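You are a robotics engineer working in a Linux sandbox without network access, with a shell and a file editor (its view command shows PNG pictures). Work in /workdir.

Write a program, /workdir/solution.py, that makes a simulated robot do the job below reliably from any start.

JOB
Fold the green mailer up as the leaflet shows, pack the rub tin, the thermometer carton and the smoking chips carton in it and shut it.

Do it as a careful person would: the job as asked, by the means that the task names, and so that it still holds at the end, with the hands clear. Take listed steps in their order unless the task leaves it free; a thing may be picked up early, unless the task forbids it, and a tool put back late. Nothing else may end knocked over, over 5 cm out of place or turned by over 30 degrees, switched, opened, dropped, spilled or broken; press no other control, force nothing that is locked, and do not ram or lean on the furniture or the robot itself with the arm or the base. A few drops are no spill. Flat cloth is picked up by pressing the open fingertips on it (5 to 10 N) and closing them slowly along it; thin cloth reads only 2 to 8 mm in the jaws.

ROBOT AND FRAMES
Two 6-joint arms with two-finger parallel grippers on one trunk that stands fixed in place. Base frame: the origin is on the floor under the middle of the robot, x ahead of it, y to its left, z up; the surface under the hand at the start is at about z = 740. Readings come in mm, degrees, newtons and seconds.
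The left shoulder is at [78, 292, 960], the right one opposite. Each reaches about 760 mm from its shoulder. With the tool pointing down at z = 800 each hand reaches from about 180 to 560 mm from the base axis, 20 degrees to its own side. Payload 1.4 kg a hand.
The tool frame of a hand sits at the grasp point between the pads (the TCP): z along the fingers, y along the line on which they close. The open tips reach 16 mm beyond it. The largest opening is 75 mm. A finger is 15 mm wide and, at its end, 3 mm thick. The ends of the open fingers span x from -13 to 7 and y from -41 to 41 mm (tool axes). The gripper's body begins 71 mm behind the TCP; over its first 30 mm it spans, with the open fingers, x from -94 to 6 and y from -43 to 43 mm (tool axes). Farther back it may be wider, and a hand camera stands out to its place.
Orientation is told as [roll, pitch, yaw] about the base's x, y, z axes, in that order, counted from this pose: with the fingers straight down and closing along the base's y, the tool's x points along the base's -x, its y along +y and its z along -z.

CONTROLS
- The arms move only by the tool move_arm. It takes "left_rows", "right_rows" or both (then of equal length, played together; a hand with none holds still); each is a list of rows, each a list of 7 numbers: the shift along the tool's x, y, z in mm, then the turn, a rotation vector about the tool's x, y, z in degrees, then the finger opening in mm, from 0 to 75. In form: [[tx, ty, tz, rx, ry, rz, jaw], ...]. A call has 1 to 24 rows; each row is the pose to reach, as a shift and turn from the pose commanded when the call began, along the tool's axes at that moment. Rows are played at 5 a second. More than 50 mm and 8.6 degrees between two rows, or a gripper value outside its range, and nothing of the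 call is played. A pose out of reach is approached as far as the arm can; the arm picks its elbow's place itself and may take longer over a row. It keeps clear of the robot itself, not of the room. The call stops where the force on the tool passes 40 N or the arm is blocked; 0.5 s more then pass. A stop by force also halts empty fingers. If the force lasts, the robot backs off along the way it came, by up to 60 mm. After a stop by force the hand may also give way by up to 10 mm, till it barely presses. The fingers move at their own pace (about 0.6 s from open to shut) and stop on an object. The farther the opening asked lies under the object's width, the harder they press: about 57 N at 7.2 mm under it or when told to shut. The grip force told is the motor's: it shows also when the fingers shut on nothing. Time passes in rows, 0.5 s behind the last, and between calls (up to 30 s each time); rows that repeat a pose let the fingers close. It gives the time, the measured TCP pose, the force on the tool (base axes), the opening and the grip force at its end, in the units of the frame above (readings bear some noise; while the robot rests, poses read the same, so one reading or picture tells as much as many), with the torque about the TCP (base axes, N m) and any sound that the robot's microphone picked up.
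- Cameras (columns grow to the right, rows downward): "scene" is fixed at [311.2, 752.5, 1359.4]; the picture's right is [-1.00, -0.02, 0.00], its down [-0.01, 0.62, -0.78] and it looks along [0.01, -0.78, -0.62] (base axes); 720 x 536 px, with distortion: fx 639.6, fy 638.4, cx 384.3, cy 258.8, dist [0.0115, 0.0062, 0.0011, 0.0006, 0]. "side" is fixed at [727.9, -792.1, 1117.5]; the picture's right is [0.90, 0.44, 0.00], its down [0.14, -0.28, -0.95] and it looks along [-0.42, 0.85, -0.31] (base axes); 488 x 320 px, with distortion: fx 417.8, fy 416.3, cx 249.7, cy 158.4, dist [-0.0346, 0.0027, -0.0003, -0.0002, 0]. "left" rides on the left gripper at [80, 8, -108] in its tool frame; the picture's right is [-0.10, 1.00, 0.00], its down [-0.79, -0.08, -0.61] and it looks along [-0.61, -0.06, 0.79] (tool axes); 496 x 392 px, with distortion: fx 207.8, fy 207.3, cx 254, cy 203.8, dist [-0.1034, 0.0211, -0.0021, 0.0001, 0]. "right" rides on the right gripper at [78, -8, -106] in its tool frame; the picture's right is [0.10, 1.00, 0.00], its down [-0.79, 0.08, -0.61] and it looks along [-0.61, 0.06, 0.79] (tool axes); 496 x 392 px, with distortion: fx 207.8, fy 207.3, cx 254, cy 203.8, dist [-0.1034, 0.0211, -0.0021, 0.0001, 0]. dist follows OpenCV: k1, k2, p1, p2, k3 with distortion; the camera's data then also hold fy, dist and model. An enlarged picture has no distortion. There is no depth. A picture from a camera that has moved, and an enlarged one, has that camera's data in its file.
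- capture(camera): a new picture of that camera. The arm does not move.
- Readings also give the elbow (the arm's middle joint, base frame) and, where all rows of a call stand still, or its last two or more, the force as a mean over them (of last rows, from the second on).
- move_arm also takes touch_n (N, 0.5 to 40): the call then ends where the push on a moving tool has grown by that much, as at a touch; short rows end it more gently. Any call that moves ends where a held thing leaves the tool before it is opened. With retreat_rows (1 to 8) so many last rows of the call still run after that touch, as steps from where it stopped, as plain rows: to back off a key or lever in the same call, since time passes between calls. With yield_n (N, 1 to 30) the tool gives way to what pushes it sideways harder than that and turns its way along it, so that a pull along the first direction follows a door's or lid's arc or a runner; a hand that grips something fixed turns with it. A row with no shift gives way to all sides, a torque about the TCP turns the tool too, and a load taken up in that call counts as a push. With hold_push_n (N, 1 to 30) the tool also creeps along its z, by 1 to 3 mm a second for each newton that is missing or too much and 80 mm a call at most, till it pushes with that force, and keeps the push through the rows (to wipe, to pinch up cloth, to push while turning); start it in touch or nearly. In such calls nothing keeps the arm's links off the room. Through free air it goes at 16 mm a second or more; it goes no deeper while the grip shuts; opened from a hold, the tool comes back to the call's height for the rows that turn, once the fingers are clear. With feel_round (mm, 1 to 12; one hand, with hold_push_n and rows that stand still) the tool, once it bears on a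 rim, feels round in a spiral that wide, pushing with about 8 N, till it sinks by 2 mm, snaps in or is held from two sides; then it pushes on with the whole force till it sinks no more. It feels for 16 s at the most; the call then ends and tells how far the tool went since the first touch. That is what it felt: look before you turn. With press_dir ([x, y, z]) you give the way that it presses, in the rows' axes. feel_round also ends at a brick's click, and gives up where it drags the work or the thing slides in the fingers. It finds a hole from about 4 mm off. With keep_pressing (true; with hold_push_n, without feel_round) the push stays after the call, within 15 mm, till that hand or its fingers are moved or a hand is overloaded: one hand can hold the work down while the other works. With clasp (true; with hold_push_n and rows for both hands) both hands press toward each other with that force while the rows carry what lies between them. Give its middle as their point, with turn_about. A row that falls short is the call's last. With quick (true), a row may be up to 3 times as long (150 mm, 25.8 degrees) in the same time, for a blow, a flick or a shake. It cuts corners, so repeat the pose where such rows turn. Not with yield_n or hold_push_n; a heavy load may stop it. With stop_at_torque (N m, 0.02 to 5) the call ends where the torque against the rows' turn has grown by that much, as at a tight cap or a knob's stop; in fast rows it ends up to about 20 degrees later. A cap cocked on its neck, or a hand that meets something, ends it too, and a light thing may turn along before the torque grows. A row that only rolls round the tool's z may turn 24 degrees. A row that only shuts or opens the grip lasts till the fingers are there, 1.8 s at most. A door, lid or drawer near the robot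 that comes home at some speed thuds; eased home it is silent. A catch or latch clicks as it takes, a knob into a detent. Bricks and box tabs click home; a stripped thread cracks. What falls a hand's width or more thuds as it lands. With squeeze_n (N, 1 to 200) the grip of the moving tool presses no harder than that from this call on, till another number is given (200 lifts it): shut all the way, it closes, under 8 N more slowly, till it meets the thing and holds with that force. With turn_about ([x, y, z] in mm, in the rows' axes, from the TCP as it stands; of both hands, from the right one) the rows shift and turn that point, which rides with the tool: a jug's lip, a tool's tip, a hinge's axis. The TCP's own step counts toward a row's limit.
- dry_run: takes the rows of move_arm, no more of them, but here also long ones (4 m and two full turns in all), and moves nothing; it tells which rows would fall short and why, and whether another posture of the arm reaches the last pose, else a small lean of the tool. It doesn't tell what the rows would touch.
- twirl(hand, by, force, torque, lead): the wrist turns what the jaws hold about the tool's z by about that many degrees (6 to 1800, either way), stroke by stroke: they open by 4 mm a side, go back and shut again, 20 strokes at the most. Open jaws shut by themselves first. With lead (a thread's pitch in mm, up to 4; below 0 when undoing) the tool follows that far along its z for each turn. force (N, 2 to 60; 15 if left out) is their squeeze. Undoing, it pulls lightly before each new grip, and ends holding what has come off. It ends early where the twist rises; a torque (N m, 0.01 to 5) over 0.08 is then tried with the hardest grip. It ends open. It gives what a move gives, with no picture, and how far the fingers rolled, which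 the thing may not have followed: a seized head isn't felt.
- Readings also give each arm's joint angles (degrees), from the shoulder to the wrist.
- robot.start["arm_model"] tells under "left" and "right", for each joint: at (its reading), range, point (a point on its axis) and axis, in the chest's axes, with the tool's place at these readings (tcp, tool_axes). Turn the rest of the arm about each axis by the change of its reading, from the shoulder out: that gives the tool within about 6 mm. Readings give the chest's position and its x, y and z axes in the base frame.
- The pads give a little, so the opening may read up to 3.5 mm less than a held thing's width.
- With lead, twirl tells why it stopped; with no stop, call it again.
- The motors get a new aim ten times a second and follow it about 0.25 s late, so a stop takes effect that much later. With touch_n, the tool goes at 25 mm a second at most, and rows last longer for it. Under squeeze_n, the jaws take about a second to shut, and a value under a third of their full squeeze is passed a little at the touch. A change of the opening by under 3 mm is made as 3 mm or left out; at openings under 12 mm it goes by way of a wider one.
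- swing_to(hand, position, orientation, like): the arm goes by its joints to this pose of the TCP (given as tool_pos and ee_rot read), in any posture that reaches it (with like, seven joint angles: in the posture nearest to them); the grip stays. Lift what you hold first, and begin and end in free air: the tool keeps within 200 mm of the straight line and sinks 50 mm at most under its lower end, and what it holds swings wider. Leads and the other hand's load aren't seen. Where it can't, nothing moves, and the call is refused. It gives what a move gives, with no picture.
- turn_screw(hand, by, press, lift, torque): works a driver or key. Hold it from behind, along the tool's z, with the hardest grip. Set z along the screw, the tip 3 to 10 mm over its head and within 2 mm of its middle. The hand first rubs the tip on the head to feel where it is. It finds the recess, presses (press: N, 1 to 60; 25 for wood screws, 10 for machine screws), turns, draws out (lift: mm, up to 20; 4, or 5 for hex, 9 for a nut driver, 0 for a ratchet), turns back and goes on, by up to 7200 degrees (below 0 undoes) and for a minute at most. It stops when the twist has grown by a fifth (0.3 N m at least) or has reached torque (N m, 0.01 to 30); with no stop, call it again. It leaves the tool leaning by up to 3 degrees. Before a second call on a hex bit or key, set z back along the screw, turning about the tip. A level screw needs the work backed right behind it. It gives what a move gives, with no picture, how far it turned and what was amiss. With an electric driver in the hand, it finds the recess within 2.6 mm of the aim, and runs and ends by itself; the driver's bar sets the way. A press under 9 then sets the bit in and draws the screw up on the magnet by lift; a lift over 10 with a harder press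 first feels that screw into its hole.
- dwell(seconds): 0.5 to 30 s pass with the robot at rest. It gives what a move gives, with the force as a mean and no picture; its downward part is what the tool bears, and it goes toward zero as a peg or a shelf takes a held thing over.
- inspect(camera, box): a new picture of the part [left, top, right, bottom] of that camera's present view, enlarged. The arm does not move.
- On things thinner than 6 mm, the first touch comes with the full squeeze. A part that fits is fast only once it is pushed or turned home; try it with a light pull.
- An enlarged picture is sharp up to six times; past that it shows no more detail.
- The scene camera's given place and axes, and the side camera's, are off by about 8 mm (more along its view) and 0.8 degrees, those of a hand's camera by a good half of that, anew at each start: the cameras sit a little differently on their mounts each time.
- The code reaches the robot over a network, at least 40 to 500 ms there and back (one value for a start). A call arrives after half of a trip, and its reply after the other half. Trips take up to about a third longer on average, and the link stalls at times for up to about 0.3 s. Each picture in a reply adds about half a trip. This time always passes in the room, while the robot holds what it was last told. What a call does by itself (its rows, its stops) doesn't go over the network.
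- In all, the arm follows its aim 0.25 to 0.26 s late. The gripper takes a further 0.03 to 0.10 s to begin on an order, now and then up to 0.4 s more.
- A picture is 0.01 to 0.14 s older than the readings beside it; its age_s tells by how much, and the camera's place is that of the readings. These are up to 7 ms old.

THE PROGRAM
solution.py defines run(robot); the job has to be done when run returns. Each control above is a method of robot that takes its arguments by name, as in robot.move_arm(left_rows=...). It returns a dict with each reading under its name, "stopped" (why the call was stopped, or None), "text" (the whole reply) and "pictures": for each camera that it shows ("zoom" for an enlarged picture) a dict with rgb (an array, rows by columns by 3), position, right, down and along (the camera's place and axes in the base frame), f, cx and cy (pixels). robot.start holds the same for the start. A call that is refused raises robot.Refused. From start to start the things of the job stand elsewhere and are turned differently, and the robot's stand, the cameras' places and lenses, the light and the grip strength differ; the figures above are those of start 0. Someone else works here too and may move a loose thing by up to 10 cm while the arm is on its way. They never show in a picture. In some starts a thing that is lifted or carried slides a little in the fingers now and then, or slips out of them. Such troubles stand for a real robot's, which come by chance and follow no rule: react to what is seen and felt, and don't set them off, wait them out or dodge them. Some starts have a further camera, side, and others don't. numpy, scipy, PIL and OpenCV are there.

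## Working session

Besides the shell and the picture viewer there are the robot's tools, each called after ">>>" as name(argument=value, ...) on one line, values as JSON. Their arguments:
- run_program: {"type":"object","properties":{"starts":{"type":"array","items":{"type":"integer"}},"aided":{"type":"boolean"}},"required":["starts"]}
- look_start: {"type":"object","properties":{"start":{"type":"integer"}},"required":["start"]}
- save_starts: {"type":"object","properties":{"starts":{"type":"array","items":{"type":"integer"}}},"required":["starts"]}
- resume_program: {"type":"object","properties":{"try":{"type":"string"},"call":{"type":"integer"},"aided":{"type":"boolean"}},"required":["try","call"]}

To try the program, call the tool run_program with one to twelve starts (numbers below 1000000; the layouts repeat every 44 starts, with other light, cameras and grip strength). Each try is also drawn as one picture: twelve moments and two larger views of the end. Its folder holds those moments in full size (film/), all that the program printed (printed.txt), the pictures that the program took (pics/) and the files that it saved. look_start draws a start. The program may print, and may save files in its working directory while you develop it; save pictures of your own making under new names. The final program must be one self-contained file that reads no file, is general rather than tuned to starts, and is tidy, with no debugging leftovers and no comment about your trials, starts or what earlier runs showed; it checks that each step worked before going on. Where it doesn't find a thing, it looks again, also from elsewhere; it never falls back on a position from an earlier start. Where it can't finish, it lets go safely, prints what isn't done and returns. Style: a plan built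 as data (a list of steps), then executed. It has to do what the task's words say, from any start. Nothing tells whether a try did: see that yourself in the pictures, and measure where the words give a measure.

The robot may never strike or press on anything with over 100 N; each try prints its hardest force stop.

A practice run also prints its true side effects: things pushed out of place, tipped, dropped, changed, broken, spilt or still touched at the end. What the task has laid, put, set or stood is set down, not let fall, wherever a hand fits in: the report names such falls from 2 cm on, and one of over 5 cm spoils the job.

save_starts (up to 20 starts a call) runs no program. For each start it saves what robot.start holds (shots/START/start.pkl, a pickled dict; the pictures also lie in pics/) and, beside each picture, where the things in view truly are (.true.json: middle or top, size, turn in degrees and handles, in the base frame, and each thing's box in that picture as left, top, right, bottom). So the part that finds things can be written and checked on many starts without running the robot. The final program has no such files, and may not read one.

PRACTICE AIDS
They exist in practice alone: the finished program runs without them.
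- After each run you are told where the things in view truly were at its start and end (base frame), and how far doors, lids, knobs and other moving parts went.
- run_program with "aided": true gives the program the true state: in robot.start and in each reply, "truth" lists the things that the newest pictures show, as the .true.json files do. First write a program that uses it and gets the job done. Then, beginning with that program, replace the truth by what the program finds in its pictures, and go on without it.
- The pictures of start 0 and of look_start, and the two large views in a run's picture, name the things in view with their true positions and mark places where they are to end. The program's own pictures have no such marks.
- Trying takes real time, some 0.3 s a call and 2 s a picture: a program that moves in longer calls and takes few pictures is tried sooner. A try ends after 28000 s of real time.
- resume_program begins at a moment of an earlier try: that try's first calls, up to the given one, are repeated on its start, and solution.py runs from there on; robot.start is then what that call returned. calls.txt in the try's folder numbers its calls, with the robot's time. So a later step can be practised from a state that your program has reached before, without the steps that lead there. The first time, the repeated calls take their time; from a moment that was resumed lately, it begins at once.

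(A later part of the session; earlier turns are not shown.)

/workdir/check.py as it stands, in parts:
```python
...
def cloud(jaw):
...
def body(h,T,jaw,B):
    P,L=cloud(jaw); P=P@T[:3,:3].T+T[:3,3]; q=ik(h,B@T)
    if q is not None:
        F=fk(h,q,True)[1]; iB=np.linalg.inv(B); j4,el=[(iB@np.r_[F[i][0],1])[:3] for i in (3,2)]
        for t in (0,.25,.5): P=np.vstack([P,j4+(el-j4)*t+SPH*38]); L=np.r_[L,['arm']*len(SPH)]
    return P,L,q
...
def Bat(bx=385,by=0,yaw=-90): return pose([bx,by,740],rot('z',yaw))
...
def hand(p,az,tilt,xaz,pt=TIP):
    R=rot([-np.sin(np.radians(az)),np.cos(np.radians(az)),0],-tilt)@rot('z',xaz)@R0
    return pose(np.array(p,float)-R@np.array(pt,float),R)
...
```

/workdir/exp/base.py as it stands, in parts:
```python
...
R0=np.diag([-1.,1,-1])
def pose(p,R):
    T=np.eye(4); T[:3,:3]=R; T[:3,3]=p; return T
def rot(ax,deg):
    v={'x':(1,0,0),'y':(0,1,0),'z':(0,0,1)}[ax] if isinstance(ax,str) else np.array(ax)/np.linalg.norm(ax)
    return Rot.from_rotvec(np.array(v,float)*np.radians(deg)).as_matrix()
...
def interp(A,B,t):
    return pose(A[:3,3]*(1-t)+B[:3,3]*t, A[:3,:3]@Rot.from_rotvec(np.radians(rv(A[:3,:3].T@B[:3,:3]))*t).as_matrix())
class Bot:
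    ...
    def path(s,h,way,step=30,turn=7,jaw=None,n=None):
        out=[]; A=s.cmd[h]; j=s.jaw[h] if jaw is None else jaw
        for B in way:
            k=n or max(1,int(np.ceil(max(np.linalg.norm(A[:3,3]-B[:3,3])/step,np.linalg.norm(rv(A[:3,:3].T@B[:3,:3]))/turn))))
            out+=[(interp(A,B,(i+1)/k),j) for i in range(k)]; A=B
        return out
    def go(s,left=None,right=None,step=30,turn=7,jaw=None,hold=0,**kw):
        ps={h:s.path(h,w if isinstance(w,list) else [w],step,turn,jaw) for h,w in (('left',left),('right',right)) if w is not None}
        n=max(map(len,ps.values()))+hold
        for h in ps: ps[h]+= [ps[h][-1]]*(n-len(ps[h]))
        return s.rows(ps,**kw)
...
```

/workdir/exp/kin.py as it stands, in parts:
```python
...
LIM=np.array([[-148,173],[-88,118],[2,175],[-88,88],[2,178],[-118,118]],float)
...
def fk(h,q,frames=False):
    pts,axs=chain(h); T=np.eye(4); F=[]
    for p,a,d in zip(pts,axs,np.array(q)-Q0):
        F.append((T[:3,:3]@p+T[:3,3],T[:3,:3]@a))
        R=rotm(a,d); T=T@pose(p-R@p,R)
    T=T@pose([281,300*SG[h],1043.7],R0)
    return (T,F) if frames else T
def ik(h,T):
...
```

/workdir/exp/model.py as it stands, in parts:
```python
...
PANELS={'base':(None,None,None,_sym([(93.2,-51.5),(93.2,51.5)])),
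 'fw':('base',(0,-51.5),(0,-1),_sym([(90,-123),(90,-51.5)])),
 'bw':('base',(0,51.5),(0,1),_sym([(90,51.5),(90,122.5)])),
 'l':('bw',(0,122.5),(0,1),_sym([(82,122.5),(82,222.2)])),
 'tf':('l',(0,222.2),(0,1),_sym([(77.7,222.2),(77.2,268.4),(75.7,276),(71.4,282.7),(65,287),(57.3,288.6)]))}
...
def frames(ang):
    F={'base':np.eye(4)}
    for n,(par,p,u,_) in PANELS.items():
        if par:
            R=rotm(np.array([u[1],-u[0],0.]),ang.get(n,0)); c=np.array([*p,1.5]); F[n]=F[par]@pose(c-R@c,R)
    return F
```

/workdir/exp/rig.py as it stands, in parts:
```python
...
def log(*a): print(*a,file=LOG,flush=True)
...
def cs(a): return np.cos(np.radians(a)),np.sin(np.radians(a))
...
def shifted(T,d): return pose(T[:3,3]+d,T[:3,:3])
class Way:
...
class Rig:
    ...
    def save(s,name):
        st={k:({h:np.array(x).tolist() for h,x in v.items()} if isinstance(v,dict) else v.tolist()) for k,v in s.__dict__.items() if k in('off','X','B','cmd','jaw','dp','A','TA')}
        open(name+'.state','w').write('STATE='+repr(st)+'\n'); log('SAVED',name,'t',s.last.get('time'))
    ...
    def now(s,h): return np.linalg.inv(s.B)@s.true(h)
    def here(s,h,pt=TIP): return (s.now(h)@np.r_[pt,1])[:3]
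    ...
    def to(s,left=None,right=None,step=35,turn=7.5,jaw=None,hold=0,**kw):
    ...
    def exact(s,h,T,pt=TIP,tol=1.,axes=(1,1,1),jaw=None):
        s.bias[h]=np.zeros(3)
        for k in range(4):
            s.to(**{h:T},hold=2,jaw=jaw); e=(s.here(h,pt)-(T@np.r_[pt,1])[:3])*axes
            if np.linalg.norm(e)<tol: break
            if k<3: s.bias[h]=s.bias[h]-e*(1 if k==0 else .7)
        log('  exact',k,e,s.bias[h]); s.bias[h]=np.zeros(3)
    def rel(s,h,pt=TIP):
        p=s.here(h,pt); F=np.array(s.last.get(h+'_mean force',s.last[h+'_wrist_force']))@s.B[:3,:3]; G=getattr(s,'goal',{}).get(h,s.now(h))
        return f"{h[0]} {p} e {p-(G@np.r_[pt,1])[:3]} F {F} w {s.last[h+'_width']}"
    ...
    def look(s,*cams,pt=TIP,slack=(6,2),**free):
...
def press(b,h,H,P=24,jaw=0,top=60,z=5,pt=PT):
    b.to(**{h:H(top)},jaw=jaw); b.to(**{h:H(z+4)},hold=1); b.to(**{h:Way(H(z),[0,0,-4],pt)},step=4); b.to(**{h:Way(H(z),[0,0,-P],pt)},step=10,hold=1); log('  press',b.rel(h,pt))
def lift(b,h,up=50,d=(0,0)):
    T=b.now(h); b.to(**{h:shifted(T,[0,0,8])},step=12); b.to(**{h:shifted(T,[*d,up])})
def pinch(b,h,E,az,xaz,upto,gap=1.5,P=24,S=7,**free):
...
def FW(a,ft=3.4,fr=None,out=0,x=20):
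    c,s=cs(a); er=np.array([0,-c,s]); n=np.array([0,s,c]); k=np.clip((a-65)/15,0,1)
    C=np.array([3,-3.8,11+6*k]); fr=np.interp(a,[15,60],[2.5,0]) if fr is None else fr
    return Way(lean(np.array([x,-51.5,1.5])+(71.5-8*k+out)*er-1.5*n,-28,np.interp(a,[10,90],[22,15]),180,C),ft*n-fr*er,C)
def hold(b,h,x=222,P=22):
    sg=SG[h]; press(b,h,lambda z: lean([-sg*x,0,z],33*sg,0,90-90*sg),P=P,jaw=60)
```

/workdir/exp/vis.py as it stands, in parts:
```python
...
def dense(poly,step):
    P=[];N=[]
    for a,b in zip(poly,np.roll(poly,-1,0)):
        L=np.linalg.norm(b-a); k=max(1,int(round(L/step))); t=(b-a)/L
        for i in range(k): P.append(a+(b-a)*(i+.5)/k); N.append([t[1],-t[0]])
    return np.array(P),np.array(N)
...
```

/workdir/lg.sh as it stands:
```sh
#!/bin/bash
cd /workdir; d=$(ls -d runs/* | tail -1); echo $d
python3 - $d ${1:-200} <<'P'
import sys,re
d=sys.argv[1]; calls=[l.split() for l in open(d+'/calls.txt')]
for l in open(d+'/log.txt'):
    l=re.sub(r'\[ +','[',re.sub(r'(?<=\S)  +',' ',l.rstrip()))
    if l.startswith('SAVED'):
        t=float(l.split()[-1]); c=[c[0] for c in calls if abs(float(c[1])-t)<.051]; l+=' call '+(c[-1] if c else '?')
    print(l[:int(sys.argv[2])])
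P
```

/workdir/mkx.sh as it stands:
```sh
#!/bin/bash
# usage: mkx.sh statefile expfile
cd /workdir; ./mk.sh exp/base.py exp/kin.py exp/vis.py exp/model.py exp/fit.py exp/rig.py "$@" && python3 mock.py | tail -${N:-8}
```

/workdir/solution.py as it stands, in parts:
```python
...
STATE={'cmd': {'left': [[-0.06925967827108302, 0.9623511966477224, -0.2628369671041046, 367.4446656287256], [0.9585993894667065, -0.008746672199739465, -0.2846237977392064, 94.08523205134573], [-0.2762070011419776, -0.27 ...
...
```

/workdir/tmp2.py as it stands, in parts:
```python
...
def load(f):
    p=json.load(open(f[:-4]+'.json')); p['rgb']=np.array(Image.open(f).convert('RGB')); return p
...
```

```bash
cd /workdir && ./lg.sh
```

```text
runs/026_start16
  look ('right',) 142 288 dB [2.5 1.3] -0.4 fw=8~2 bw=30~1 [-0.4 -0.2 -1.9] | M[380, 9, 741] y-92 t0 bw=32 fw=8
  exact 3 [0.2 0.4 0.6] [-6.3 -3.1 -2.6]
r [21.3 -130.8 4.4] e [0.6 -0.1 0.8] F [2.6 -0.4 3. ] w 0.1
r [22.3 -122.8 5.3] e [1.5 1. 2.6] F [-1.2 -3.7 1.2] w 0.0 M[380, 9, 741] y-92 t0 fw=8 bw=32
20 r [22.8 -119.4 17. ] e [2.1 1.2 -0.5] F [0.3 -6.6 -1.2] w 0.0 M[380, 9, 741] y-92 t0 fw=17 bw=32
40 r [22.7 -111.5 34.4] e [2. -2.7 -4.9] F [0.8 -6.7 -1.2] w 0.0 M[380, 9, 742] y-92 t0 fw=32 bw=32
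60 r [22.7 -97.4 51.2] e [2. -7.1 -4.5] F [1.5 -6.9 2.3] w 0.0 M[380, 9, 741] y-92 t0 fw=50 bw=32
90 r [22.3 -46.1 63.7] e [-1.2 10.4 0.4] F [3. -5.7 1.1] w 0.0 M[380, 9, 741] y-92 t0 fw=97 bw=32
120 r [22.4 -16.7 52.2] e [-1.2 7.8 -3.3] F [0.6 -3.6 2.1] w 0.0 M[380, 9, 741] y-92 t0 fw=127 bw=32
r [29.6 -25.7 38.3] e [7.2 -8.9 -13.9] F [0.9 -2.5 2.5] w 0.0 M[380, 9, 741] y-92 t0 fw=131 bw=32
r [30. -26.5 38.1] e [7.6 -9.8 -14.1] F [1.4 -1.7 3.5] w 0.0 M[380, 9, 741] y-92 t0 fw=130 bw=32
  press l [-225.8 -3.3 4. ] e [-3.8 -3.3 -1. ] F [0.6 -1. 23.5] w 60.3
5 r [32.3 -27.4 30.2] e [1.8 -2.3 -5.1] F [-0.2 -4. 4.9] w 0.0 M[382, 9, 742] y-92 t0 fw=134 bw=32
8 r [31.9 -26.3 29. ] e [-0.4 -0.9 0.7] F [-0.8 -2. 10.4] w 0.0 M[382, 9, 741] y-92 t0 fw=137 rfe=-3 bw=32 lfe=-3
12 r [32.5 -24.8 27.5] e [0.5 -0.5 0.5] F [2.6 -6. 15.5] w 0.0 M[382, 9, 741] y-92 t0 fw=140 rfe=-7 bw=32 lfe=-7
16 r [32.3 -23.1 26.2] e [-0.1 -0.2 0.7] F [0.2 -6.1 16.9] w 0.0 M[382, 9, 741] y-92 t0 fw=143 rfe=-11 bw=32 lfe=-11
  look ('right',) 250 376 dB [9.4 -2.5] 0.5 fw=85~7 bw=33~1 [-1.6 0.4 4.8] | M[382, 9, 742] y-92 t0 fw=83
SAVED j t 146.6 call 110
  look ('right',) 153 168 dB [-4.3 4.3] -0.4 bw=32~1 [0.8 -0.8 -2.6] | M[382, 9, 742] y-92 t0 bw=31
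60 r [52.2 182.9 132.8] e [-2.8 17.2 -27.9] F [0.2 4. -0.6] w 0.1 M[382, 9, 745] y-92 t2 l=2 low=2 bw=50 M[382, 9, 745] y-92 t2 l=2 low=2 bw=50
120 r [51.6 -17.7 167.7] e [-3.4 23.1 -5.7] F [-0.2 2.7 -0.4] w 0.0 M[382, 9, 744] y-92 t2 l=7 low=2 fw=83 M[382, 9, 744] y-92 t2 l=7 low=2 fw=83
140 r [51.2 -75.9 130.9] e [-3.8 18.1 -0.5] F [-1.1 2. 1.9] w 0.1 M[381, 9, 742] y-92 t0 l=7 fw=83 M[381, 9, 742] y-92 t0 l=7 fw=83
152 r [48.5 -98.3 108. ] e [-6.5 19.5 9.7] F [0.6 1.9 1.6] w 0.0 M[381, 9, 742] y-92 t0 l=14 fw=83 lbe=-3 M[381, 9, 742] y-92 t0 l=14 fw=83 lbe=-4
  look ('right', 'scene') 670 1142 dB [-4.2 -2.9] -0.2 fw=83~1 bw=72~1 l=1~1 rfe=-1~1 rbe=-1~1 [0.8 0.8 0.1] [-1.7 -5.4 9.3] | M[381, 9, 742] y-92 t0
SAVED k t 171.9 call 130
```

```bash
cd /workdir
cat > plan.py <<'E'
from check import *
GRID=[(az,t,x) for t in range(0,76,8) for az in ([0] if t==0 else range(0,360,30 if t<20 else 15)) for x in range(-75,260,15)]
RS=np.array([hand([0,0,0],*g)[:3,:3] for g in GRID])
def surface(ang,skip=()):
    S=[];L=[]
    for n,F in frames(ang).items():
        if n in skip: continue
        A=np.array(PANELS[n][3],float); D=np.roll(A,-1,0)-A; lo,hi=A.min(0),A.max(0)
        Q=np.stack(np.meshgrid(np.arange(lo[0],hi[0],3.),np.arange(lo[1],hi[1],3.)),-1).reshape(-1,2)
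        Q=np.vstack([Q[(D[:,0]*(Q[:,None,1]-A[:,1])-D[:,1]*(Q[:,None,0]-A[:,0])>=0).all(1)],dense(A,3)[0]])
        S.append(np.c_[Q,np.full(len(Q),1.5)]@F[:3,:3].T+F[:3,3]); L+=[n]*len(Q)
    return np.vstack(S),np.array(L)
def support(R,n,jaw=0):
    d=n@R; return np.array([.5+6*np.tanh(3*d[0]),(3.3+jaw/2)*np.tanh(3*d[1]),17.5])
def score(h,T,jaw,pt,tree,other,Bs,cap=14,why=None):
    P,L=CL[jaw]; far=np.linalg.norm(P-pt,axis=1); k=far>14; P,L,far=P[k],L[k],far[k]; P=P@T[:3,:3].T+T[:3,3]; need=np.minimum(cap,far*.16)
    out=[]; 
    z=(P[:,2]-3-need*.6); out.append((z.min(),'table',L[z.argmin()]))
    if z.min()<-12: return out[0]
    for B in Bs:
        q=ik(h,B@T)
        if q is None: return (-99,'ik','')
        m=np.minimum(q-LIM[:,0],LIM[:,1]-q); m[4]-=12; out.append((m.min()-12,'joint',m.argmin()+1))
        if m.min()<0: return out[-1]
        W=P@B[:3,:3].T+B[:3,3]; d=np.linalg.norm(np.maximum(np.c_[W[:,0]-170,np.abs(W[:,2]-842)-28],0),axis=1)-18; out.append((d.min(),'shelf',L[d.argmin()]))
    F=fk(h,q,True)[1]; iB=np.linalg.inv(B); j4,el=[(iB@np.r_[F[i][0],1])[:3] for i in (3,2)]; arm=np.array([j4+(el-j4)*t for t in (0,.2,.4,.6)])
    d=np.minimum(tree[0].query(P,distance_upper_bound=40)[0],40)-1.5-need; out.append((d.min(),'card',L[d.argmin()]))
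    out.append((tree[0].query(arm)[0].min()-45-cap,'card','arm'))
    if other is not None:
        d=np.minimum(other.query(P,distance_upper_bound=60)[0],60)-25; out.append((d.min(),'other',L[d.argmin()])); out.append((other.query(arm)[0].min()-65,'other','arm'))
    return min(out,key=lambda o:o[0])
class _CL(dict):
    def __missing__(s,j): s[j]=cloud(j); return s[j]
CL=_CL()
def plan(h,wps,Bs=(Bat(375),Bat(395)),lam=.004,keep=None,good=2):
    """wps: (label, contact point, push direction, angles, other hand (T,jaw) or None[, jaw, tool point])"""
    oh='left' if h=='right' else 'right'; layers=[]
    for w in wps:
        lab,p,n,ang,oth=w[:5]; jaw=w[5] if len(w)>5 else 0; tree=(cKDTree(surface(ang)[0]),); other=None if oth is None else cKDTree(body(oh,oth[0],oth[1],Bs[-1])[0]); r=[]
        for i,R in enumerate(RS):
            if keep and not keep(lab,GRID[i],R): continue
            pt=np.array(w[6],float) if len(w)>6 else support(R,np.array(n,float)); s=score(h,pose(np.array(p)-R@pt,R),jaw,pt,tree,other,Bs)
            if s[0]>-12: r.append((i,s))
        r.sort(key=lambda o:-o[1][0]); r=r[:900]
        if not r: print(lab,'nothing feasible'); return
        layers.append(r)
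    cost=None; back=[]
    for k,r in enumerate(layers):
        c=np.array([max(0,good-s[0])**2*.3 for _,s in r]); R=RS[[i for i,_ in r]]
        if cost is not None:
            a=np.degrees(np.arccos(np.clip((np.einsum('aij,bij->ab',Rp,R)-1)/2,-1,1))); M=cost[:,None]+lam*a**2; back.append(M.argmin(0)); c=c+M.min(0)
        cost,Rp=c,R
    j=cost.argmin(); path=[j]
    for bk in back[::-1]: j=bk[j]; path.append(j)
    for w,r,j in zip(wps,layers,path[::-1]): i,s=r[j]; print(w[0],GRID[i],f'{s[0]:.0f} {s[1]}:{s[2]} (best {r[0][1][0]:.0f})')
def lean(p,ax,ay,xaz,pt=np.array([6.5,0,16]),last='x'):
    a,b=rot('x',ay),rot('y',-ax); R=(a@b if last=='x' else b@a)@rot('z',xaz)@R0
    return pose(np.array(p,float)-R@np.array(pt,float),R)
def on(ang,n,x,y,side=-1):
    """point on a panel's outer (-1) or inner (+1) face and the direction that pushes on it"""
    F=frames(ang)[n]; return (F@[x,y,1.5+1.5*side,1])[:3],-side*F[:3,2]
E
cat > tmp1.py <<'E'
from plan import *
import sys
L=(lean([-55,0,3],33,0,0),50)
if sys.argv[1]=='f':
    w=[]
    for a in (0,35,70,105,140):
        ang={'fw':np.interp(a,[0,70,140],[88,90,80]),'bw':78,'rfe':a}; w.append((f'fe{a}',*on(ang,'rfe',127,-68),ang,L))
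else:
    w=[]
    for a in (0,35,70,105,140):
        ang={'fw':83,'bw':np.interp(a,[0,70,140],[88,90,78]),'rbe':a}; w.append((f'be{a}',*on(ang,'rbe',127,68),ang,L))
plan('right',w)
E
time (python3 tmp1.py f > /tmp/f.txt & python3 tmp1.py b > /tmp/b.txt; wait); cat /tmp/f.txt /tmp/b.txt
```

```text
fe0 (120, 32, 15) 0 card:tip (best 4)
fe35 (135, 32, 15) 4 card:finger (best 5)
fe70 (150, 24, 15) 3 card:finger (best 7)
fe105 (165, 24, 15) 3 card:tip (best 7)
fe140 (180, 24, 15) 3 card:finger (best 5)
be0 (195, 64, 105) 1 joint:4 (best 2)
be35 (180, 56, 90) 4 card:finger (best 7)
be70 (165, 56, 75) 7 card:plate (best 7)
be105 (150, 56, 60) 5 card:tip (best 5)
be140 (150, 64, 60) 0 card:plate (best 4)
real	0m30.509s
user	0m54.041s
sys	0m0.276s
```

```bash
cd /workdir && cat >> exp/rig.py <<'E'
def support(R,n,jaw=0):
    d=n@R; return np.array([.5+6*np.tanh(3*d[0]),(3.3+jaw/2)*np.tanh(3*d[1]),17.5])
def mirror(w):
    M=np.diag([-1.,1,1]); N=np.diag([1.,-1,1])
    return Way(pose(M@w.T[:3,3],M@w.T[:3,:3]@N),None if w.F is None else M@np.array(w.F,float),N@w.pt,w.jaw)
def side(h,w):
    if isinstance(w,list): return [side(h,x) for x in w]
    w=w if isinstance(w,Way) else Way(w); return w if h=='right' else mirror(w)
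def key(t,K): K=np.array(K,float); return [np.interp(t,K[:,0],K[:,i]) for i in range(1,K.shape[1])]
def poke(p,n,o,f=0,gap=0):
    R=hand([0,0,0],*o)[:3,:3]; pt=support(R,n); return Way(pose(p-gap*n-R@pt,R),f*n,pt)
def EAR(sy,a,f=2.5,gap=0,r=37,z=22,up=0):
    c,s=cs(a); e=np.array([c,-sy*s,0]); n=np.array([-s,-sy*c,0])
    o=key(a,[(0,120,32,18),(70,150,26,18),(140,180,24,18)] if sy<0 else [(0,192,62,102),(70,165,57,75),(140,150,60,60)])
    return poke(np.array([90,sy*53,z+up])+r*e-1.5*n,n,o,f,gap)
E
cat > exp/e15.py <<'E'
def ears(b,h,top):
    s=h[0]; go=lambda w,**k: b.to(**{h:side(h,w)},**k)
    go([lean([170,-60,110],-20,0,100),EAR(-1,0,0,22,up=45)],jaw=0); go(EAR(-1,0,0,18),hold=2); b.look(h,fw=5,bw=5); a0=0
    for a in (45,90,top):
        go([EAR(-1,t) for t in np.linspace(a0,a,5)],step=12,hold=1); a0=a; log(a,b.rel(h),b.ang(h))
    go([EAR(-1,t,0) for t in np.linspace(top,55,6)],step=15); go(EAR(-1,55,0,5,up=60),hold=2); log(b.ang(h))
    go([hand([190,30,90],170,45,80),EAR(1,0,0,35,r=75,up=10),EAR(1,0,0,22)],hold=2); log(b.rel(h),b.ang(h)); a0=0
    for a in (45,90,top):
        go([EAR(1,t) for t in np.linspace(a0,a,5)],step=12,hold=1); a0=a; log(a,b.rel(h),b.ang(h))
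    go([EAR(1,t,0) for t in np.linspace(top,60,6)],step=15); go(hand([170,0,60],165,50,75)); go(lean([150,0,130],-15,0,170),hold=3)
    b.A.update({s+'fe':80,s+'be':80}); b.look(h,'scene',fw=8,bw=8,**{s+'fe':15,s+'be':15})
def run(robot):
    b=Rig(robot,STATE)
    lift(b,'left',90,(40,0)); press(b,'left',lambda z: lean([-55,0,z],33,0,0),jaw=50,top=95)
    b.save('l')
    ears(b,'right',140)
    b.save('m')
E
./mkx.sh runs/026_start16/k.state exp/e15.py
```

```text
mock ok
```

>>> resume_program(try="026_start16", call=130, aided=true)

```text
start 16: the program ran to its end; ended at 216 s after 31 calls; force stops 0; side effects: gift mailer is still touched; picture: runs/027_start16/film.png
truly, at the start (base frame, mm): green mailer middle [384.0, 6.0, 741.0], turned -92.0 degrees; rub tin middle [377.0, 312.0, 748.0], turned 58.0 degrees; green mailer inside top [388.0, 6.0, 743.0], turned -92.0 degrees; thermometer carton middle [599.0, -280.0, 748.0], turned 98.0 degrees; smoking chips carton middle [612.0, 310.0, 748.0], turned -140.0 degrees; green mailer left wall top middle [391.0, 174.0, 741.0], turned to -0.0 degrees (shut 90.0, open 0.0); green mailer left outer wall middle [389.0, 135.0, 741.0], turned to -0.0 degrees (shut 90.0, open 0.0); green mailer left inner wall middle [393.0, 212.0, 741.0], turned to -0.0 degrees (shut 90.0, open 0.0); green mailer left front ear middle [303.0, 123.0, 741.0], turned to -0.0 degrees (shut 90.0, open 0.0); green mailer right front ear middle [294.0, -103.0, 741.0], turned to -0.0 degrees (shut 90.0, open 0.0); green mailer left back ear middle [474.0, 116.0, 741.0], turned to 0.0 degrees (shut 90.0, open 0.0); green mailer front wall middle [297.0, 10.0, 741.0], turned to 0.0 degrees (shut 90.0, open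 0.0); green mailer right outer wall middle [379.0, -122.0, 741.0], turned to -0.0 degrees (shut 90.0, open 0.0); green mailer right wall top middle [377.0, -161.0, 741.0], turned to -0.0 degrees (shut 90.0, open 0.0); green mailer back wall middle [471.0, 3.0, 741.0], turned to -0.0 degrees (shut 90.0, open 0.0); green mailer right inner wall middle [376.0, -199.0, 741.0], turned to -0.0 degrees (shut 90.0, open 0.0)
truly, at the end (base frame, mm): green mailer middle [382.0, 9.0, 741.0], turned -92.0 degrees; rub tin middle [377.0, 312.0, 748.0], turned 58.0 degrees; green mailer inside top [386.0, 8.0, 743.0], turned -92.0 degrees; thermometer carton middle [601.0, -279.0, 748.0], turned 98.0 degrees; smoking chips carton middle [612.0, 310.0, 748.0], turned -140.0 degrees; green mailer left outer wall middle [386.0, 137.0, 742.0], turned to 0.0 degrees (shut 90.0, open 0.0); green mailer left front ear middle [326.0, 123.0, 775.0], turned to -1.3 degrees (shut 90.0, open 0.0); green mailer front wall middle [322.0, 10.0, 776.0], turned to 77.1 degrees (shut 90.0, open 0.0); green mailer left back ear middle [458.0, 119.0, 768.0], turned to -1.2 degrees (shut 90.0, open 0.0); green mailer back wall middle [455.0, 6.0, 769.0], turned to 51.6 degrees (shut 90.0, open 0.0); green mailer left wall top middle [387.0, 176.0, 742.0], turned to -0.1 degrees (shut 90.0, open 0.0); green mailer right back ear middle [435.0, -94.0, 781.0], turned to 62.2 degrees (shut 90.0, open 0.0); green mailer right front ear middle [340.0, -88.0, 779.0], turned to 69.6 degrees (shut 90.0, open 0.0); green mailer right lid wing middle [503.0, -104.0, 836.0], turned to -0.0 degrees (shut 90.0, open 0.0); green mailer right outer wall middle [377.0, -120.0, 741.0], turned to -0.0 degrees (shut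 90.0, open 0.0); green mailer right wall top middle [376.0, -159.0, 742.0], turned to 0.4 degrees (shut 90.0, open 0.0)
truly, parts that move: green mailer left wall top turns from 90 (shut) to 0 (open) degrees: -0 at the start, -0.2 to -0 on the way, -0.1 at the end; green mailer left outer wall turns from 90 (shut) to 0 (open) degrees: -0 at the start, -0 to 2.3 on the way, 0 at the end; green mailer left inner wall turns from 90 (shut) to 0 (open) degrees: -0 at the start, -0 to 0.2 on the way, 0.1 at the end; green mailer left front ear turns from 90 (shut) to 0 (open) degrees: -0 at the start, -11.4 to -0 on the way, -1.3 at the end; green mailer right front ear turns from 90 (shut) to 0 (open) degrees: -0 at the start, -11.4 to 134 on the way, 69.6 at the end; green mailer left back ear turns from 90 (shut) to 0 (open) degrees: 0 at the start, -3.6 to 0 on the way, -1.2 at the end; green mailer front wall turns from 90 (shut) to 0 (open) degrees: 0 at the start, 0 to 142.6 on the way, 77.1 at the end; green mailer right outer wall turns from 90 (shut) to 0 (open) degrees: -0 at the start, -0 to -0 on the way, -0 at the end
```

```bash
cd /workdir && ./lg.sh
```

```text
runs/027_start16
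  press l [-62.1 -5.3 1.5] e [-7.1 -5.3 -3.5] F [-0.5 -1.6 25.6] w 50.3
SAVED l t 182.0 call 136
  look ('right',) 163 252 dB [3.9 -0.9] -0.0 fw=81~4 bw=73~1 [-0.7 0.2 -0.1] | M[381, 9, 741] y-92 t0 fw=82 bw=72
45 r [119.5 -27.3 20.9] e [-3.5 2.2 0.1] F [1.1 -3.9 1.3] w 0.0 M[381, 9, 741] y-92 t0 rfe=54 fw=88 bw=72
90 r [94.8 -11.6 19.8] e [-3.1 4.6 -1. ] F [1.5 -4.1 1.6] w 0.1 M[381, 9, 741] y-92 t0 rfe=92 fw=83 bw=72
140 r [68.3 -26.7 18.7] e [0.8 -3.3 -2.8] F [1.3 -0.4 1. ] w 0.1 M[381, 9, 741] y-92 t0 rfe=134 fw=77 bw=72
M[381, 9, 741] y-92 t0 rfe=70 fw=77 bw=72
r [131. 83.8 8.9] e [3.5 1.1 -12.9] F [1. 2.1 -1.4] w 0.1 M[381, 9, 741] y-92 t0 fw=77 bw=72
45 r [119.9 34.9 13.6] e [-0.4 1.4 -7.1] F [2.5 1.1 -0.3] w 0.0 M[381, 9, 741] y-92 t0 rbe=37 fw=77 rfe=70 bw=72
90 r [95.2 20.2 12.1] e [-0.5 0.8 -8.1] F [1.5 -0.8 0. ] w 0.0 M[381, 9, 741] y-92 t0 rbe=77 rfe=70 fw=77 bw=69
140 r [65.9 28.4 11.2] e [3.2 5.8 -9. ] F [3.7 -1.6 1.9] w 0.0 M[381, 9, 741] y-92 t0 rbe=123 rfe=70 fw=77 bw=48
  look ('right', 'scene') 739 1196 dB [-3.4 0.9] 0.1 fw=77~1 bw=51~0 rfe=81~13 rbe=85~14 [0.7 0.1 -0.8] [-1. -4.5 8.3] | M[382, 9, 741] y-92 t0 fw=77 bw=52 rbe=62 rfe=70
SAVED m t 215.5 call 159
```

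```bash
cd /workdir
cat >> exp/rig.py <<'E'
def wall_angle(b,h,sy):
    p=b.here(h,PT); y=(p[1]-sy*51.5)*sy; r=np.hypot(y,p[2]-1.5); return np.degrees(np.arctan2(p[2]-1.5,y))+np.degrees(4/r),r
def bear(b,h,sy,top,f=4,fmax=26):
    for k in range(12):
        a,r=wall_angle(b,h,sy); log(f'  bear {f} a {a:.0f} r {r:.0f}',b.rel(h,PT),b.ang(h))
        if a>=top or f>fmax: break
        c,s=cs(a); n=np.array([0,-sy*s,c]); d=n*[1,.6,1]; d/=np.linalg.norm(d)
        b.to(**{h:Way(shifted(b.now(h),n*min(4,r*np.radians(top-a))),f*d,PT)},hold=1,step=10)
        if wall_angle(b,h,sy)[0]<a+2.5: f+=3
    b.to(**{h:b.now(h)},step=10)
E
cat > exp/e16.py <<'E'
def run(robot):
    b=Rig(robot,STATE)
    pinch(b,'right',[35,-123],-90,180,27); lift(b,'right',50,(70,-5)); b.A['fw']=8
    b.to(right=hand([125,90,70],90,0,180))
    press(b,'left',lambda z: hand([-50,0,z],40,35,30,PT))
    pinch(b,'right',[110,120],90,180,48,fw=3)
    b.to(right=[shifted(b.now('right'),[5,-20,25]),hand([170,40,70],120,48,130)],step=15); b.A['bw']=13
    b.to(right=[hand([185,150,70],160,60,75),hand([175,240,25],155,60,75),W(7,x=110)],jaw=0,hold=2); b.look('right',bw=5)
    b.exact('right',W(7,x=100)); b.to(right=W(7),step=12)
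    b.to(right=[W(t) for t in np.linspace(7,86,14)],step=20,hold=1); log(b.rel('right'),b.ang('right'))
    b.to(right=[W(t) for t in np.linspace(86,40,7)],step=25)
    lift(b,'left',60,(-130,0)); hold(b,'left'); b.A['bw']=36; b.look('left',bw=5)
    b.save('h')
    b.to(right=[W(t) for t in np.linspace(40,130,12)],step=25,hold=1); log(b.rel('right'),b.ang('right'))
    b.to(right=[W(a,r,x) for a,r,x in ((128,160,50),(130,125,45),(135,80,40))],step=15,hold=1); log(b.rel('right'),b.ang('right'))
    bear(b,'right',1,158)
    b.to(right=[W(t,90,45) for t in (140,125,110)]+[W(100,150),W(90),W(75)],step=25); b.to(right=W(75,x=175)); b.to(right=lean([170,-10,150],-15,0,170),hold=3); b.A['bw']=85
    b.look('right','scene',fw=3,bw=8,l=8,rbe=8,lbe=8)
    b.save('i')
    lift(b,'left',70,(30,0)); press(b,'left',lambda z: lean([-40,0,z],33,0,0),top=75)
    a0=b.A['fw']; w=FW(a0,out=7); b.to(right=[shifted(w.T,[40,0,90]),shifted(w.T,[0,0,20])],hold=2); b.look('right',fw=2,bw=3); a0=b.A['fw']; w=FW(a0,out=7)
    b.exact('right',w.T,w.pt); b.to(right=FW(a0,0),step=5,hold=1)
    b.to(right=[FW(t,np.interp(t,[50,100],[5,2.5])) for t in np.linspace(a0,100,16)[1:]],step=10,hold=1); log(b.rel('right',PT),b.ang('right'))
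    b.to(right=[FW(t,0) for t in np.linspace(100,60,5)],step=15); log(b.rel('right',PT),b.ang('right'))
    lift(b,'left',60,(-130,0)); hold(b,'left'); b.A['fw']=62; b.look('left',fw=8,bw=3)
    b.save('j')
    b.to(right=[FW(t,np.interp(t,[60,110],[0,3]),0,x=np.interp(t,[60,80],[20,0])) for t in np.linspace(60,130,10)],step=12,hold=1)
    bear(b,'right',-1,158)
    b.to(right=[FW(t,0) for t in np.linspace(135,70,6)],step=15); b.to(right=lean([80,-85,120],-28,15,180)); b.to(right=lean([150,-10,130],-15,0,170),hold=3); b.A['fw']=88
    b.look('right','scene',fw=8,bw=8,l=8,rfe=8,lfe=8,rbe=8,lbe=8)
    b.save('k')
E
./mkx.sh runs/008_start16/a.state exp/e16.py
```

```text
mock ok
```

>>> resume_program(try="008_start16", call=12, aided=true)

```text
start 16: the program ran to its end; ended at 175 s after 117 calls; force stops 3, the hardest at 49 N; side effects: gift mailer left inner is still touched; picture: runs/028_start16/film.png
truly, at the start (base frame, mm): green mailer middle [384.0, 6.0, 741.0], turned -92.0 degrees; rub tin middle [377.0, 312.0, 748.0], turned 58.0 degrees; green mailer inside top [388.0, 6.0, 743.0], turned -92.0 degrees; thermometer carton middle [599.0, -280.0, 748.0], turned 98.0 degrees; smoking chips carton middle [612.0, 310.0, 748.0], turned -140.0 degrees; green mailer left wall top middle [391.0, 174.0, 741.0], turned to -0.0 degrees (shut 90.0, open 0.0); green mailer left outer wall middle [389.0, 135.0, 741.0], turned to -0.0 degrees (shut 90.0, open 0.0); green mailer left inner wall middle [393.0, 212.0, 741.0], turned to -0.0 degrees (shut 90.0, open 0.0); green mailer left front ear middle [303.0, 123.0, 741.0], turned to -0.0 degrees (shut 90.0, open 0.0); green mailer right front ear middle [294.0, -103.0, 741.0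], turned to -0.0 degrees (shut 90.0, open 0.0); green mailer left back ear middle [474.0, 116.0, 741.0], turned to 0.0 degrees (shut 90.0, open 0.0); green mailer front wall middle [297.0, 10.0, 741.0], turned to 0.0 degrees (shut 90.0, open 0.0); green mailer right outer wall middle [379.0, -122.0, 741.0], turned to -0.0 degrees (shut 90.0, open 0.0); green mailer right wall top middle [377.0, -161.0, 741.0], turned to -0.0 degrees (shut 90.0, open 0.0); green mailer back wall middle [471.0, 3.0, 741.0], turned to -0.0 degrees (shut 90.0, open 0.0); green mailer right inner wall middle [376.0, -199.0, 741.0], turned to -0.0 degrees (shut 90.0, open 0.0)
truly, at the end (base frame, mm): green mailer middle [391.0, 5.0, 741.0], turned -92.0 degrees; rub tin middle [377.0, 312.0, 748.0], turned 58.0 degrees; green mailer inside top [395.0, 5.0, 743.0], turned -92.0 degrees; thermometer carton middle [610.0, -205.0, 748.0], turned 96.0 degrees; smoking chips carton middle [612.0, 310.0, 748.0], turned -140.0 degrees; green mailer left inner wall middle [398.0, 211.0, 741.0], turned to 0.1 degrees (shut 90.0, open 0.0); green mailer left wall top middle [397.0, 173.0, 741.0], turned to -0.1 degrees (shut 90.0, open 0.0); green mailer left outer wall middle [395.0, 134.0, 742.0], turned to 0.0 degrees (shut 90.0, open 0.0); green mailer left back ear middle [460.0, 115.0, 773.0], turned to -16.0 degrees (shut 90.0, open 0.0); green mailer right lid wing middle [465.0, -105.0, 859.0], turned to 0.0 degrees (shut 90.0, open 0.0); green mailer left lid wing middle [473.0, 111.0, 859.0], turned to 0.0 degrees (shut 90.0, open 0.0); green mailer right back ear middle [452.0, -109.0, 773.0], turned to -16.0 degrees (shut 90.0, open 0.0); green mailer right outer wall middle [386.0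, -123.0, 742.0], turned to 0.0 degrees (shut 90.0, open 0.0); green mailer right wall top middle [385.0, -162.0, 742.0], turned to 0.0 degrees (shut 90.0, open 0.0); green mailer left front ear middle [309.0, 121.0, 742.0], turned to 1.3 degrees (shut 90.0, open 0.0); green mailer right inner wall middle [383.0, -200.0, 742.0], turned to -0.0 degrees (shut 90.0, open 0.0)
truly, parts that move: green mailer left wall top turns from 90 (shut) to 0 (open) degrees: -0 at the start, -0.2 to -0 on the way, -0.1 at the end; green mailer left outer wall turns from 90 (shut) to 0 (open) degrees: -0 at the start, -0 to -0 on the way, 0 at the end; green mailer left inner wall turns from 90 (shut) to 0 (open) degrees: -0 at the start, -0 to 0.2 on the way, 0.1 at the end; green mailer left front ear turns from 90 (shut) to 0 (open) degrees: -0 at the start, -0 to 1.4 on the way, 1.3 at the end; green mailer right front ear turns from 90 (shut) to 0 (open) degrees: -0 at the start, -0 to 0.1 on the way, 0.1 at the end; green mailer left back ear turns from 90 (shut) to 0 (open) degrees: 0 at the start, -33.5 to 0 on the way, -16 at the end; green mailer front wall turns from 90 (shut) to 0 (open) degrees: 0 at the start, -0.1 to 0 on the way, 0 at the end; green mailer right outer wall turns from 90 (shut) to 0 (open) degrees: -0 at the start, -0 to 0.1 on the way, 0 at the end
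```

```bash
cd /workdir && ./lg.sh
```

```text
runs/028_start16
  look ('right',) 168 318 dB [-1.2 0.9] 0.3 [0.2 -0.2 -3.3] | M[384, 6, 741] y-92 t0
  exact 3 [0.7 -1.3 0. ] [0.8 -0.6 0. ]
STOP ['right hand out of reach, approached as far as the arm can: row 4 (row 4: the arm would meet the other arm; short by 5.0 mm and 1.0 degrees)']
  down r [36.2 -49.7 7.7] e [1.2 -1.5 2.2] F [0.2 -0.6 2.3] w 75.0 [36. -126.1 2.9]
STOP ['right hand out of reach, approached as far as the arm can: row 1 (row 1: the arm would meet the other arm; short by 10.0 mm and 2.0 degrees)']
STOP ['right hand out of reach, approached as far as the arm can: row 1 (row 1: the arm would meet the other arm; short by 24.0 mm and 5.0 degrees)']
STOP ['right hand out of reach, approached as far as the arm can: row 1 (row 1: the arm would meet the other arm; short by 12.0 mm and 3.0 degrees)']
  pinch r [35.8 -49.4 6.8] e [0.8 -1.2 1.3] F [1.8 -2.6 1.6] w 51.2 M[392, 7, 742] y-92 t0
STOP ['right hand out of reach, approached as far as the arm can: row 1 (row 1: the arm would meet the other arm; short by 3.0 mm and 6.0 degrees)']
  press l [-59.9 -10. -1.6] e [-9.9 -10. -6.6] F [-1.8 -2.8 26.5] w 0.0
  look ('right',) 267 576 dB [6.7 0.5] 0.6 fw=-0~1 [-1.2 -0.1 0. ] | M[394, 7, 741] y-92 t0
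  exact 3 [-3.4 6.3 -0. ] [-5.3 11.4 0. ]
  down r [106.1 50.4 5. ] e [-3.9 5.2 -0.5] F [-1.7 3.6 5.7] w 74.9 [106.2 126.8 2.1]
  pinch r [108. 41.1 -3.9] e [-2. -4.1 -9.4] F [0. 2.1 23.1] w 66.4 M[394, 7, 741] y-92 t0 rbe=6 bw=51
  look ('right',) 146 167 dB [2.8 2.9] 0.2 bw=12~1 [-0.5 -0.5 -0.4] | M[394, 7, 741] y-92 t0 bw=13
  exact 3 [0.2 3.8 6.5] [-6.1 -7.7 -12.9]
r [65.6 83.7 177.5] e [10.6 5.6 -17.6] F [1.6 0.8 -2.5] w 0.0 M[394, 7, 741] y-92 t0 bw=79 l=8
  press l [-225.5 -4.3 3.9] e [-3.5 -4.3 -1.1] F [0.2 -3. 23.4] w 59.5
  look ('left',) 295 633 dB [-2.2 -0.8] 0.4 bw=38~1 [0.4 0.1 1. ] | M[392, 9, 742] y-91 t0 bw=37
SAVED h t 93.5 call 63
r [53.3 -65.4 153.2] e [-1.7 3.9 -1.5] F [-0.2 2.8 0.8] w 0.0 M[392, 9, 742] y-91 t0 l=6
r [35.9 -1.7 64.8] e [-4.1 -0.9 2.5] F [1.6 -3.6 1.4] w 0.0 M[392, 9, 742] y-91 t0 l=3 bw=134
  bear 4 a 136 r 81 r [39.7 -4.1 60.8] e [-4.2 -0.8 2.4] F [1.6 -3.6 1.4] w 0.0 M[392, 9, 742] y-91 t0 l=3 bw=134
  bear 4 a 141 r 80 r [39.5 -7.7 55. ] e [-0.2 -0.8 -2.9] F [-1.2 3. 2.6] w 0.0 M[392, 9, 742] y-91 t0 l=3 bw=137 rbe=-3 lbe=-3
  bear 7 a 142 r 78 r [38.2 -7.3 52. ] e [-1.3 2.9 0.1] F [0.5 2.7 4.6] w 0.0 M[392, 9, 742] y-91 t0 l=3 bw=139 rbe=-5 lbe=-5
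  bear 7 a 146 r 76 r [38.2 -8.7 47.5] e [0.1 1. -1.3] F [0.5 2.9 5.8] w 0.0 M[392, 9, 741] y-91 t0 l=3 bw=141 rbe=-10 lbe=-10
  bear 10 a 148 r 73 r [37.2 -8.2 43.6] e [-1.1 2.8 -0.6] F [-0.9 3.5 7.4] w 0.0 M[392, 9, 741] y-91 t0 l=2 bw=143 rbe=-13 lbe=-13
  bear 10 a 152 r 72 r [38. -10.2 39.4] e [0.9 0.1 -0.8] F [2.4 4.1 10.2] w 0.0 M[392, 9, 741] y-91 t0 bw=145 l=2 rbe=-19 lbe=-19
  bear 13 a 153 r 72 r [37.7 -10.9 37.6] e [-0.3 1.2 1.7] F [2.6 1.5 13. ] w 0.0 M[392, 9, 741] y-91 t0 bw=147 l=2 rbe=-23 lbe=-23
  bear 13 a 158 r 67 r [36.7 -9.3 30.7] e [-1. 3.5 -3.3] F [0.2 5.1 11.6] w 0.0 M[392, 9, 741] y-91 t0 bw=149 l=2 rbe=-28 lbe=-28
  bear 16 a 157 r 62 r [35.6 -4.1 29. ] e [-1.1 5.3 -1.4] F [0.6 4.4 12.2] w 0.0 M[392, 9, 741] y-91 t0 bw=149 l=2 rbe=-30 lbe=-30
  bear 16 a 161 r 57 r [36.4 -1.5 23.7] e [0.8 2.9 -4.7] F [-0.4 4.3 15.3] w 0.0 M[392, 9, 741] y-91 t0 bw=150 rbe=-34 l=2 lbe=-34
  look ('right', 'scene') 603 1010 dB [-2.6 -0.8] -0.7 fw=-1~1 bw=89~1 l=1~2 rbe=-15~1 lbe=0~8 [0.6 0.6 4.5] [-1.7 -6.8 7.1] | M[390, 9, 742] y-91 t0 lbe=-16 rbe=-16
SAVED i t 126.4 call 92
  press l [-46.7 -0.5 1.6] e [-6.7 -0.5 -3.4] F [-1.2 -0.8 26.2] w 0.0
  look ('right',) 144 292 dB [-0.1 0.1] -0.5 fw=0~2 bw=89~3 [0. -0. -2.4] | M[390, 6, 741] y-92 t0 bw=77 lbe=-16 rbe=-16
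STOP stopped in row 2 (right hand): the force on the tool passed its limit at 47 N (the readings are from after the stop); the commanded pose is now the measured one
STOP stopped in row 2 (right hand): the force on the tool passed its limit at 49 N (the readings are from after the stop); the commanded pose is now the measured one
STOP stopped in row 3 (right hand): the force on the tool passed its limit at 48 N (the readings are from after the stop); the commanded pose is now the measured one
  exact 3 [3.3 -5.5 11.5] [-8.6 13.6 -26.3]
r [22.7 -30.8 68.8] e [-0.8 14.6 6.2] F [-1.7 1.6 -0.4] w 0.0 M[391, 5, 741] y-92 t0 bw=77 lbe=-16 rbe=-16
r [21.8 -88.8 51.6] e [1. 1.6 -4.1] F [-1.5 2. -0.4] w 0.0 M[391, 5, 741] y-92 t0 bw=77 lbe=-16
  press l [-183.1 37.3 10.1] e [38.9 37.3 5.1] F [-0.4 -0.2 4.2] w 59.5
  look ('left',) 115 306 dB [0.3 -5.8] -0.2 fw=62~8 bw=88~3 [-0. 1. -1.7] | M[391, 5, 742] y-92 t0 lbe=-16 bw=77
SAVED j t 161.9 call 116
  bear 4 a 138 r 66 r [7.8 -5.8 48.5] e [4.3 9.5 -0.9] F [0.6 -1.7 0.7] w 0.0 M[391, 5, 742] y-92 t0 bw=77 lbe=-16 rbe=-16
  bear 4 a 147 r 60 r [14.8 -3. 37.4] e [7. 0.1 -8.2] F [2.3 -1.8 0.8] w 0.0 M[391, 5, 742] y-92 t0 bw=77 lbe=-16 rbe=-16
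  bear 4 a 159 r 53 r [22.4 -3.9 24.2] e [7.6 -3. -9.9] F [-0.3 -0.4 1. ] w 0.0 M[391, 5, 741] y-92 t0 bw=77 lbe=-16 rbe=-16
  look ('right', 'scene') 518 1129 dB [0.3 1.6] 0.1 fw=49~2 bw=77~1 l=-0~1 rfe=-3~6 lfe=0~8 rbe=-16~1 lbe=0~8 [0. 0.2 1.8] [-1.4 -7.9 9.1] | M[391, 5, 741] y-92 t0 lbe=-16 rbe=-16
SAVED k t 174.5 call 127
```

```bash
cd /workdir
python3 - <<'E'
s=open('/workdir/exp/rig.py').read()
s=s.replace("            if k<3: s.bias[h]=s.bias[h]-e*(1 if k==0 else .7)","            if k<3: s.bias[h]=np.clip(s.bias[h]-e*(1 if k==0 else .7),[-12,-12,-5],12)")
s=s[:s.index('def wall_angle')]+'''def bear(b,h,sy,f=14):
    p=b.here(h,PT); y=(p[1]-sy*51.5)*sy; r=np.hypot(y,p[2]-1.5); a0=np.degrees(np.arctan2(p[2]-1.5,y)); T=b.now(h); ws=[]
    for t in (.2,.4,.6,.8,1):
        c,s=cs(a0+(148-a0)*t); n=np.array([0,-sy*s,c]); d=n*[1,.7,1]; d/=np.linalg.norm(d)
        ws.append(Way(shifted(T,np.array([p[0],sy*(51.5+r*c),1.5+r*s])-p),(3+(f-3)*t)*d,PT))
    b.to(**{h:ws},hold=2,step=8); log('  bear',b.rel(h,PT),b.ang(h))
    b.to(**{h:b.now(h)},step=10)
'''
open('/workdir/exp/rig.py','w').write(s)
s=open('/workdir/exp/e16.py').read()
s=s.replace("    pinch(b,'right',[35,-123]","    b.to(left=lean([-190,-20,110],20,0,30))\n    pinch(b,'right',[35,-123]")
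s=s.replace("b.to(right=[hand([185,150,70],160,60,75),hand([175,240,25],155,60,75),W(7,x=110)],jaw=0,hold=2); b.look('right',bw=5)\n    b.exact('right',W(7,x=100)); b.to(right=W(7),step=12)","b.to(right=[hand([185,150,70],160,60,75),hand([125,245,50],155,60,75),shifted(W(7,x=95),[0,0,8])],jaw=0,hold=2); b.look('right',bw=5)\n    b.to(right=shifted(W(7),[0,0,2]),step=12)")
s=s.replace("bear(b,'right',1,158)","bear(b,'right',1,12)").replace("bear(b,'right',-1,158)","bear(b,'right',-1,14)")
s=s.replace("lift(b,'left',70,(30,0)); press(b,'left',lambda z: lean([-40,0,z],33,0,0),top=75)","lift(b,'left',70,(30,-10)); press(b,'left',lambda z: lean([-35,6,z],33,10,0),top=75)")
s=s.replace("a0=b.A['fw']; w=FW(a0,out=7)\n","a0=max(7,b.A['fw']); w=FW(a0,out=7)\n")
s=s.replace("lift(b,'left',60,(-130,0)); hold(b,'left'); b.A['fw']=62","lift(b,'left',60,(-130,0)); log(b.ang('right')); hold(b,'left'); b.A['fw']=62")
open('/workdir/exp/e16.py','w').write(s)
E
./mkx.sh runs/008_start16/a.state exp/e16.py
```

```text
mock ok
```

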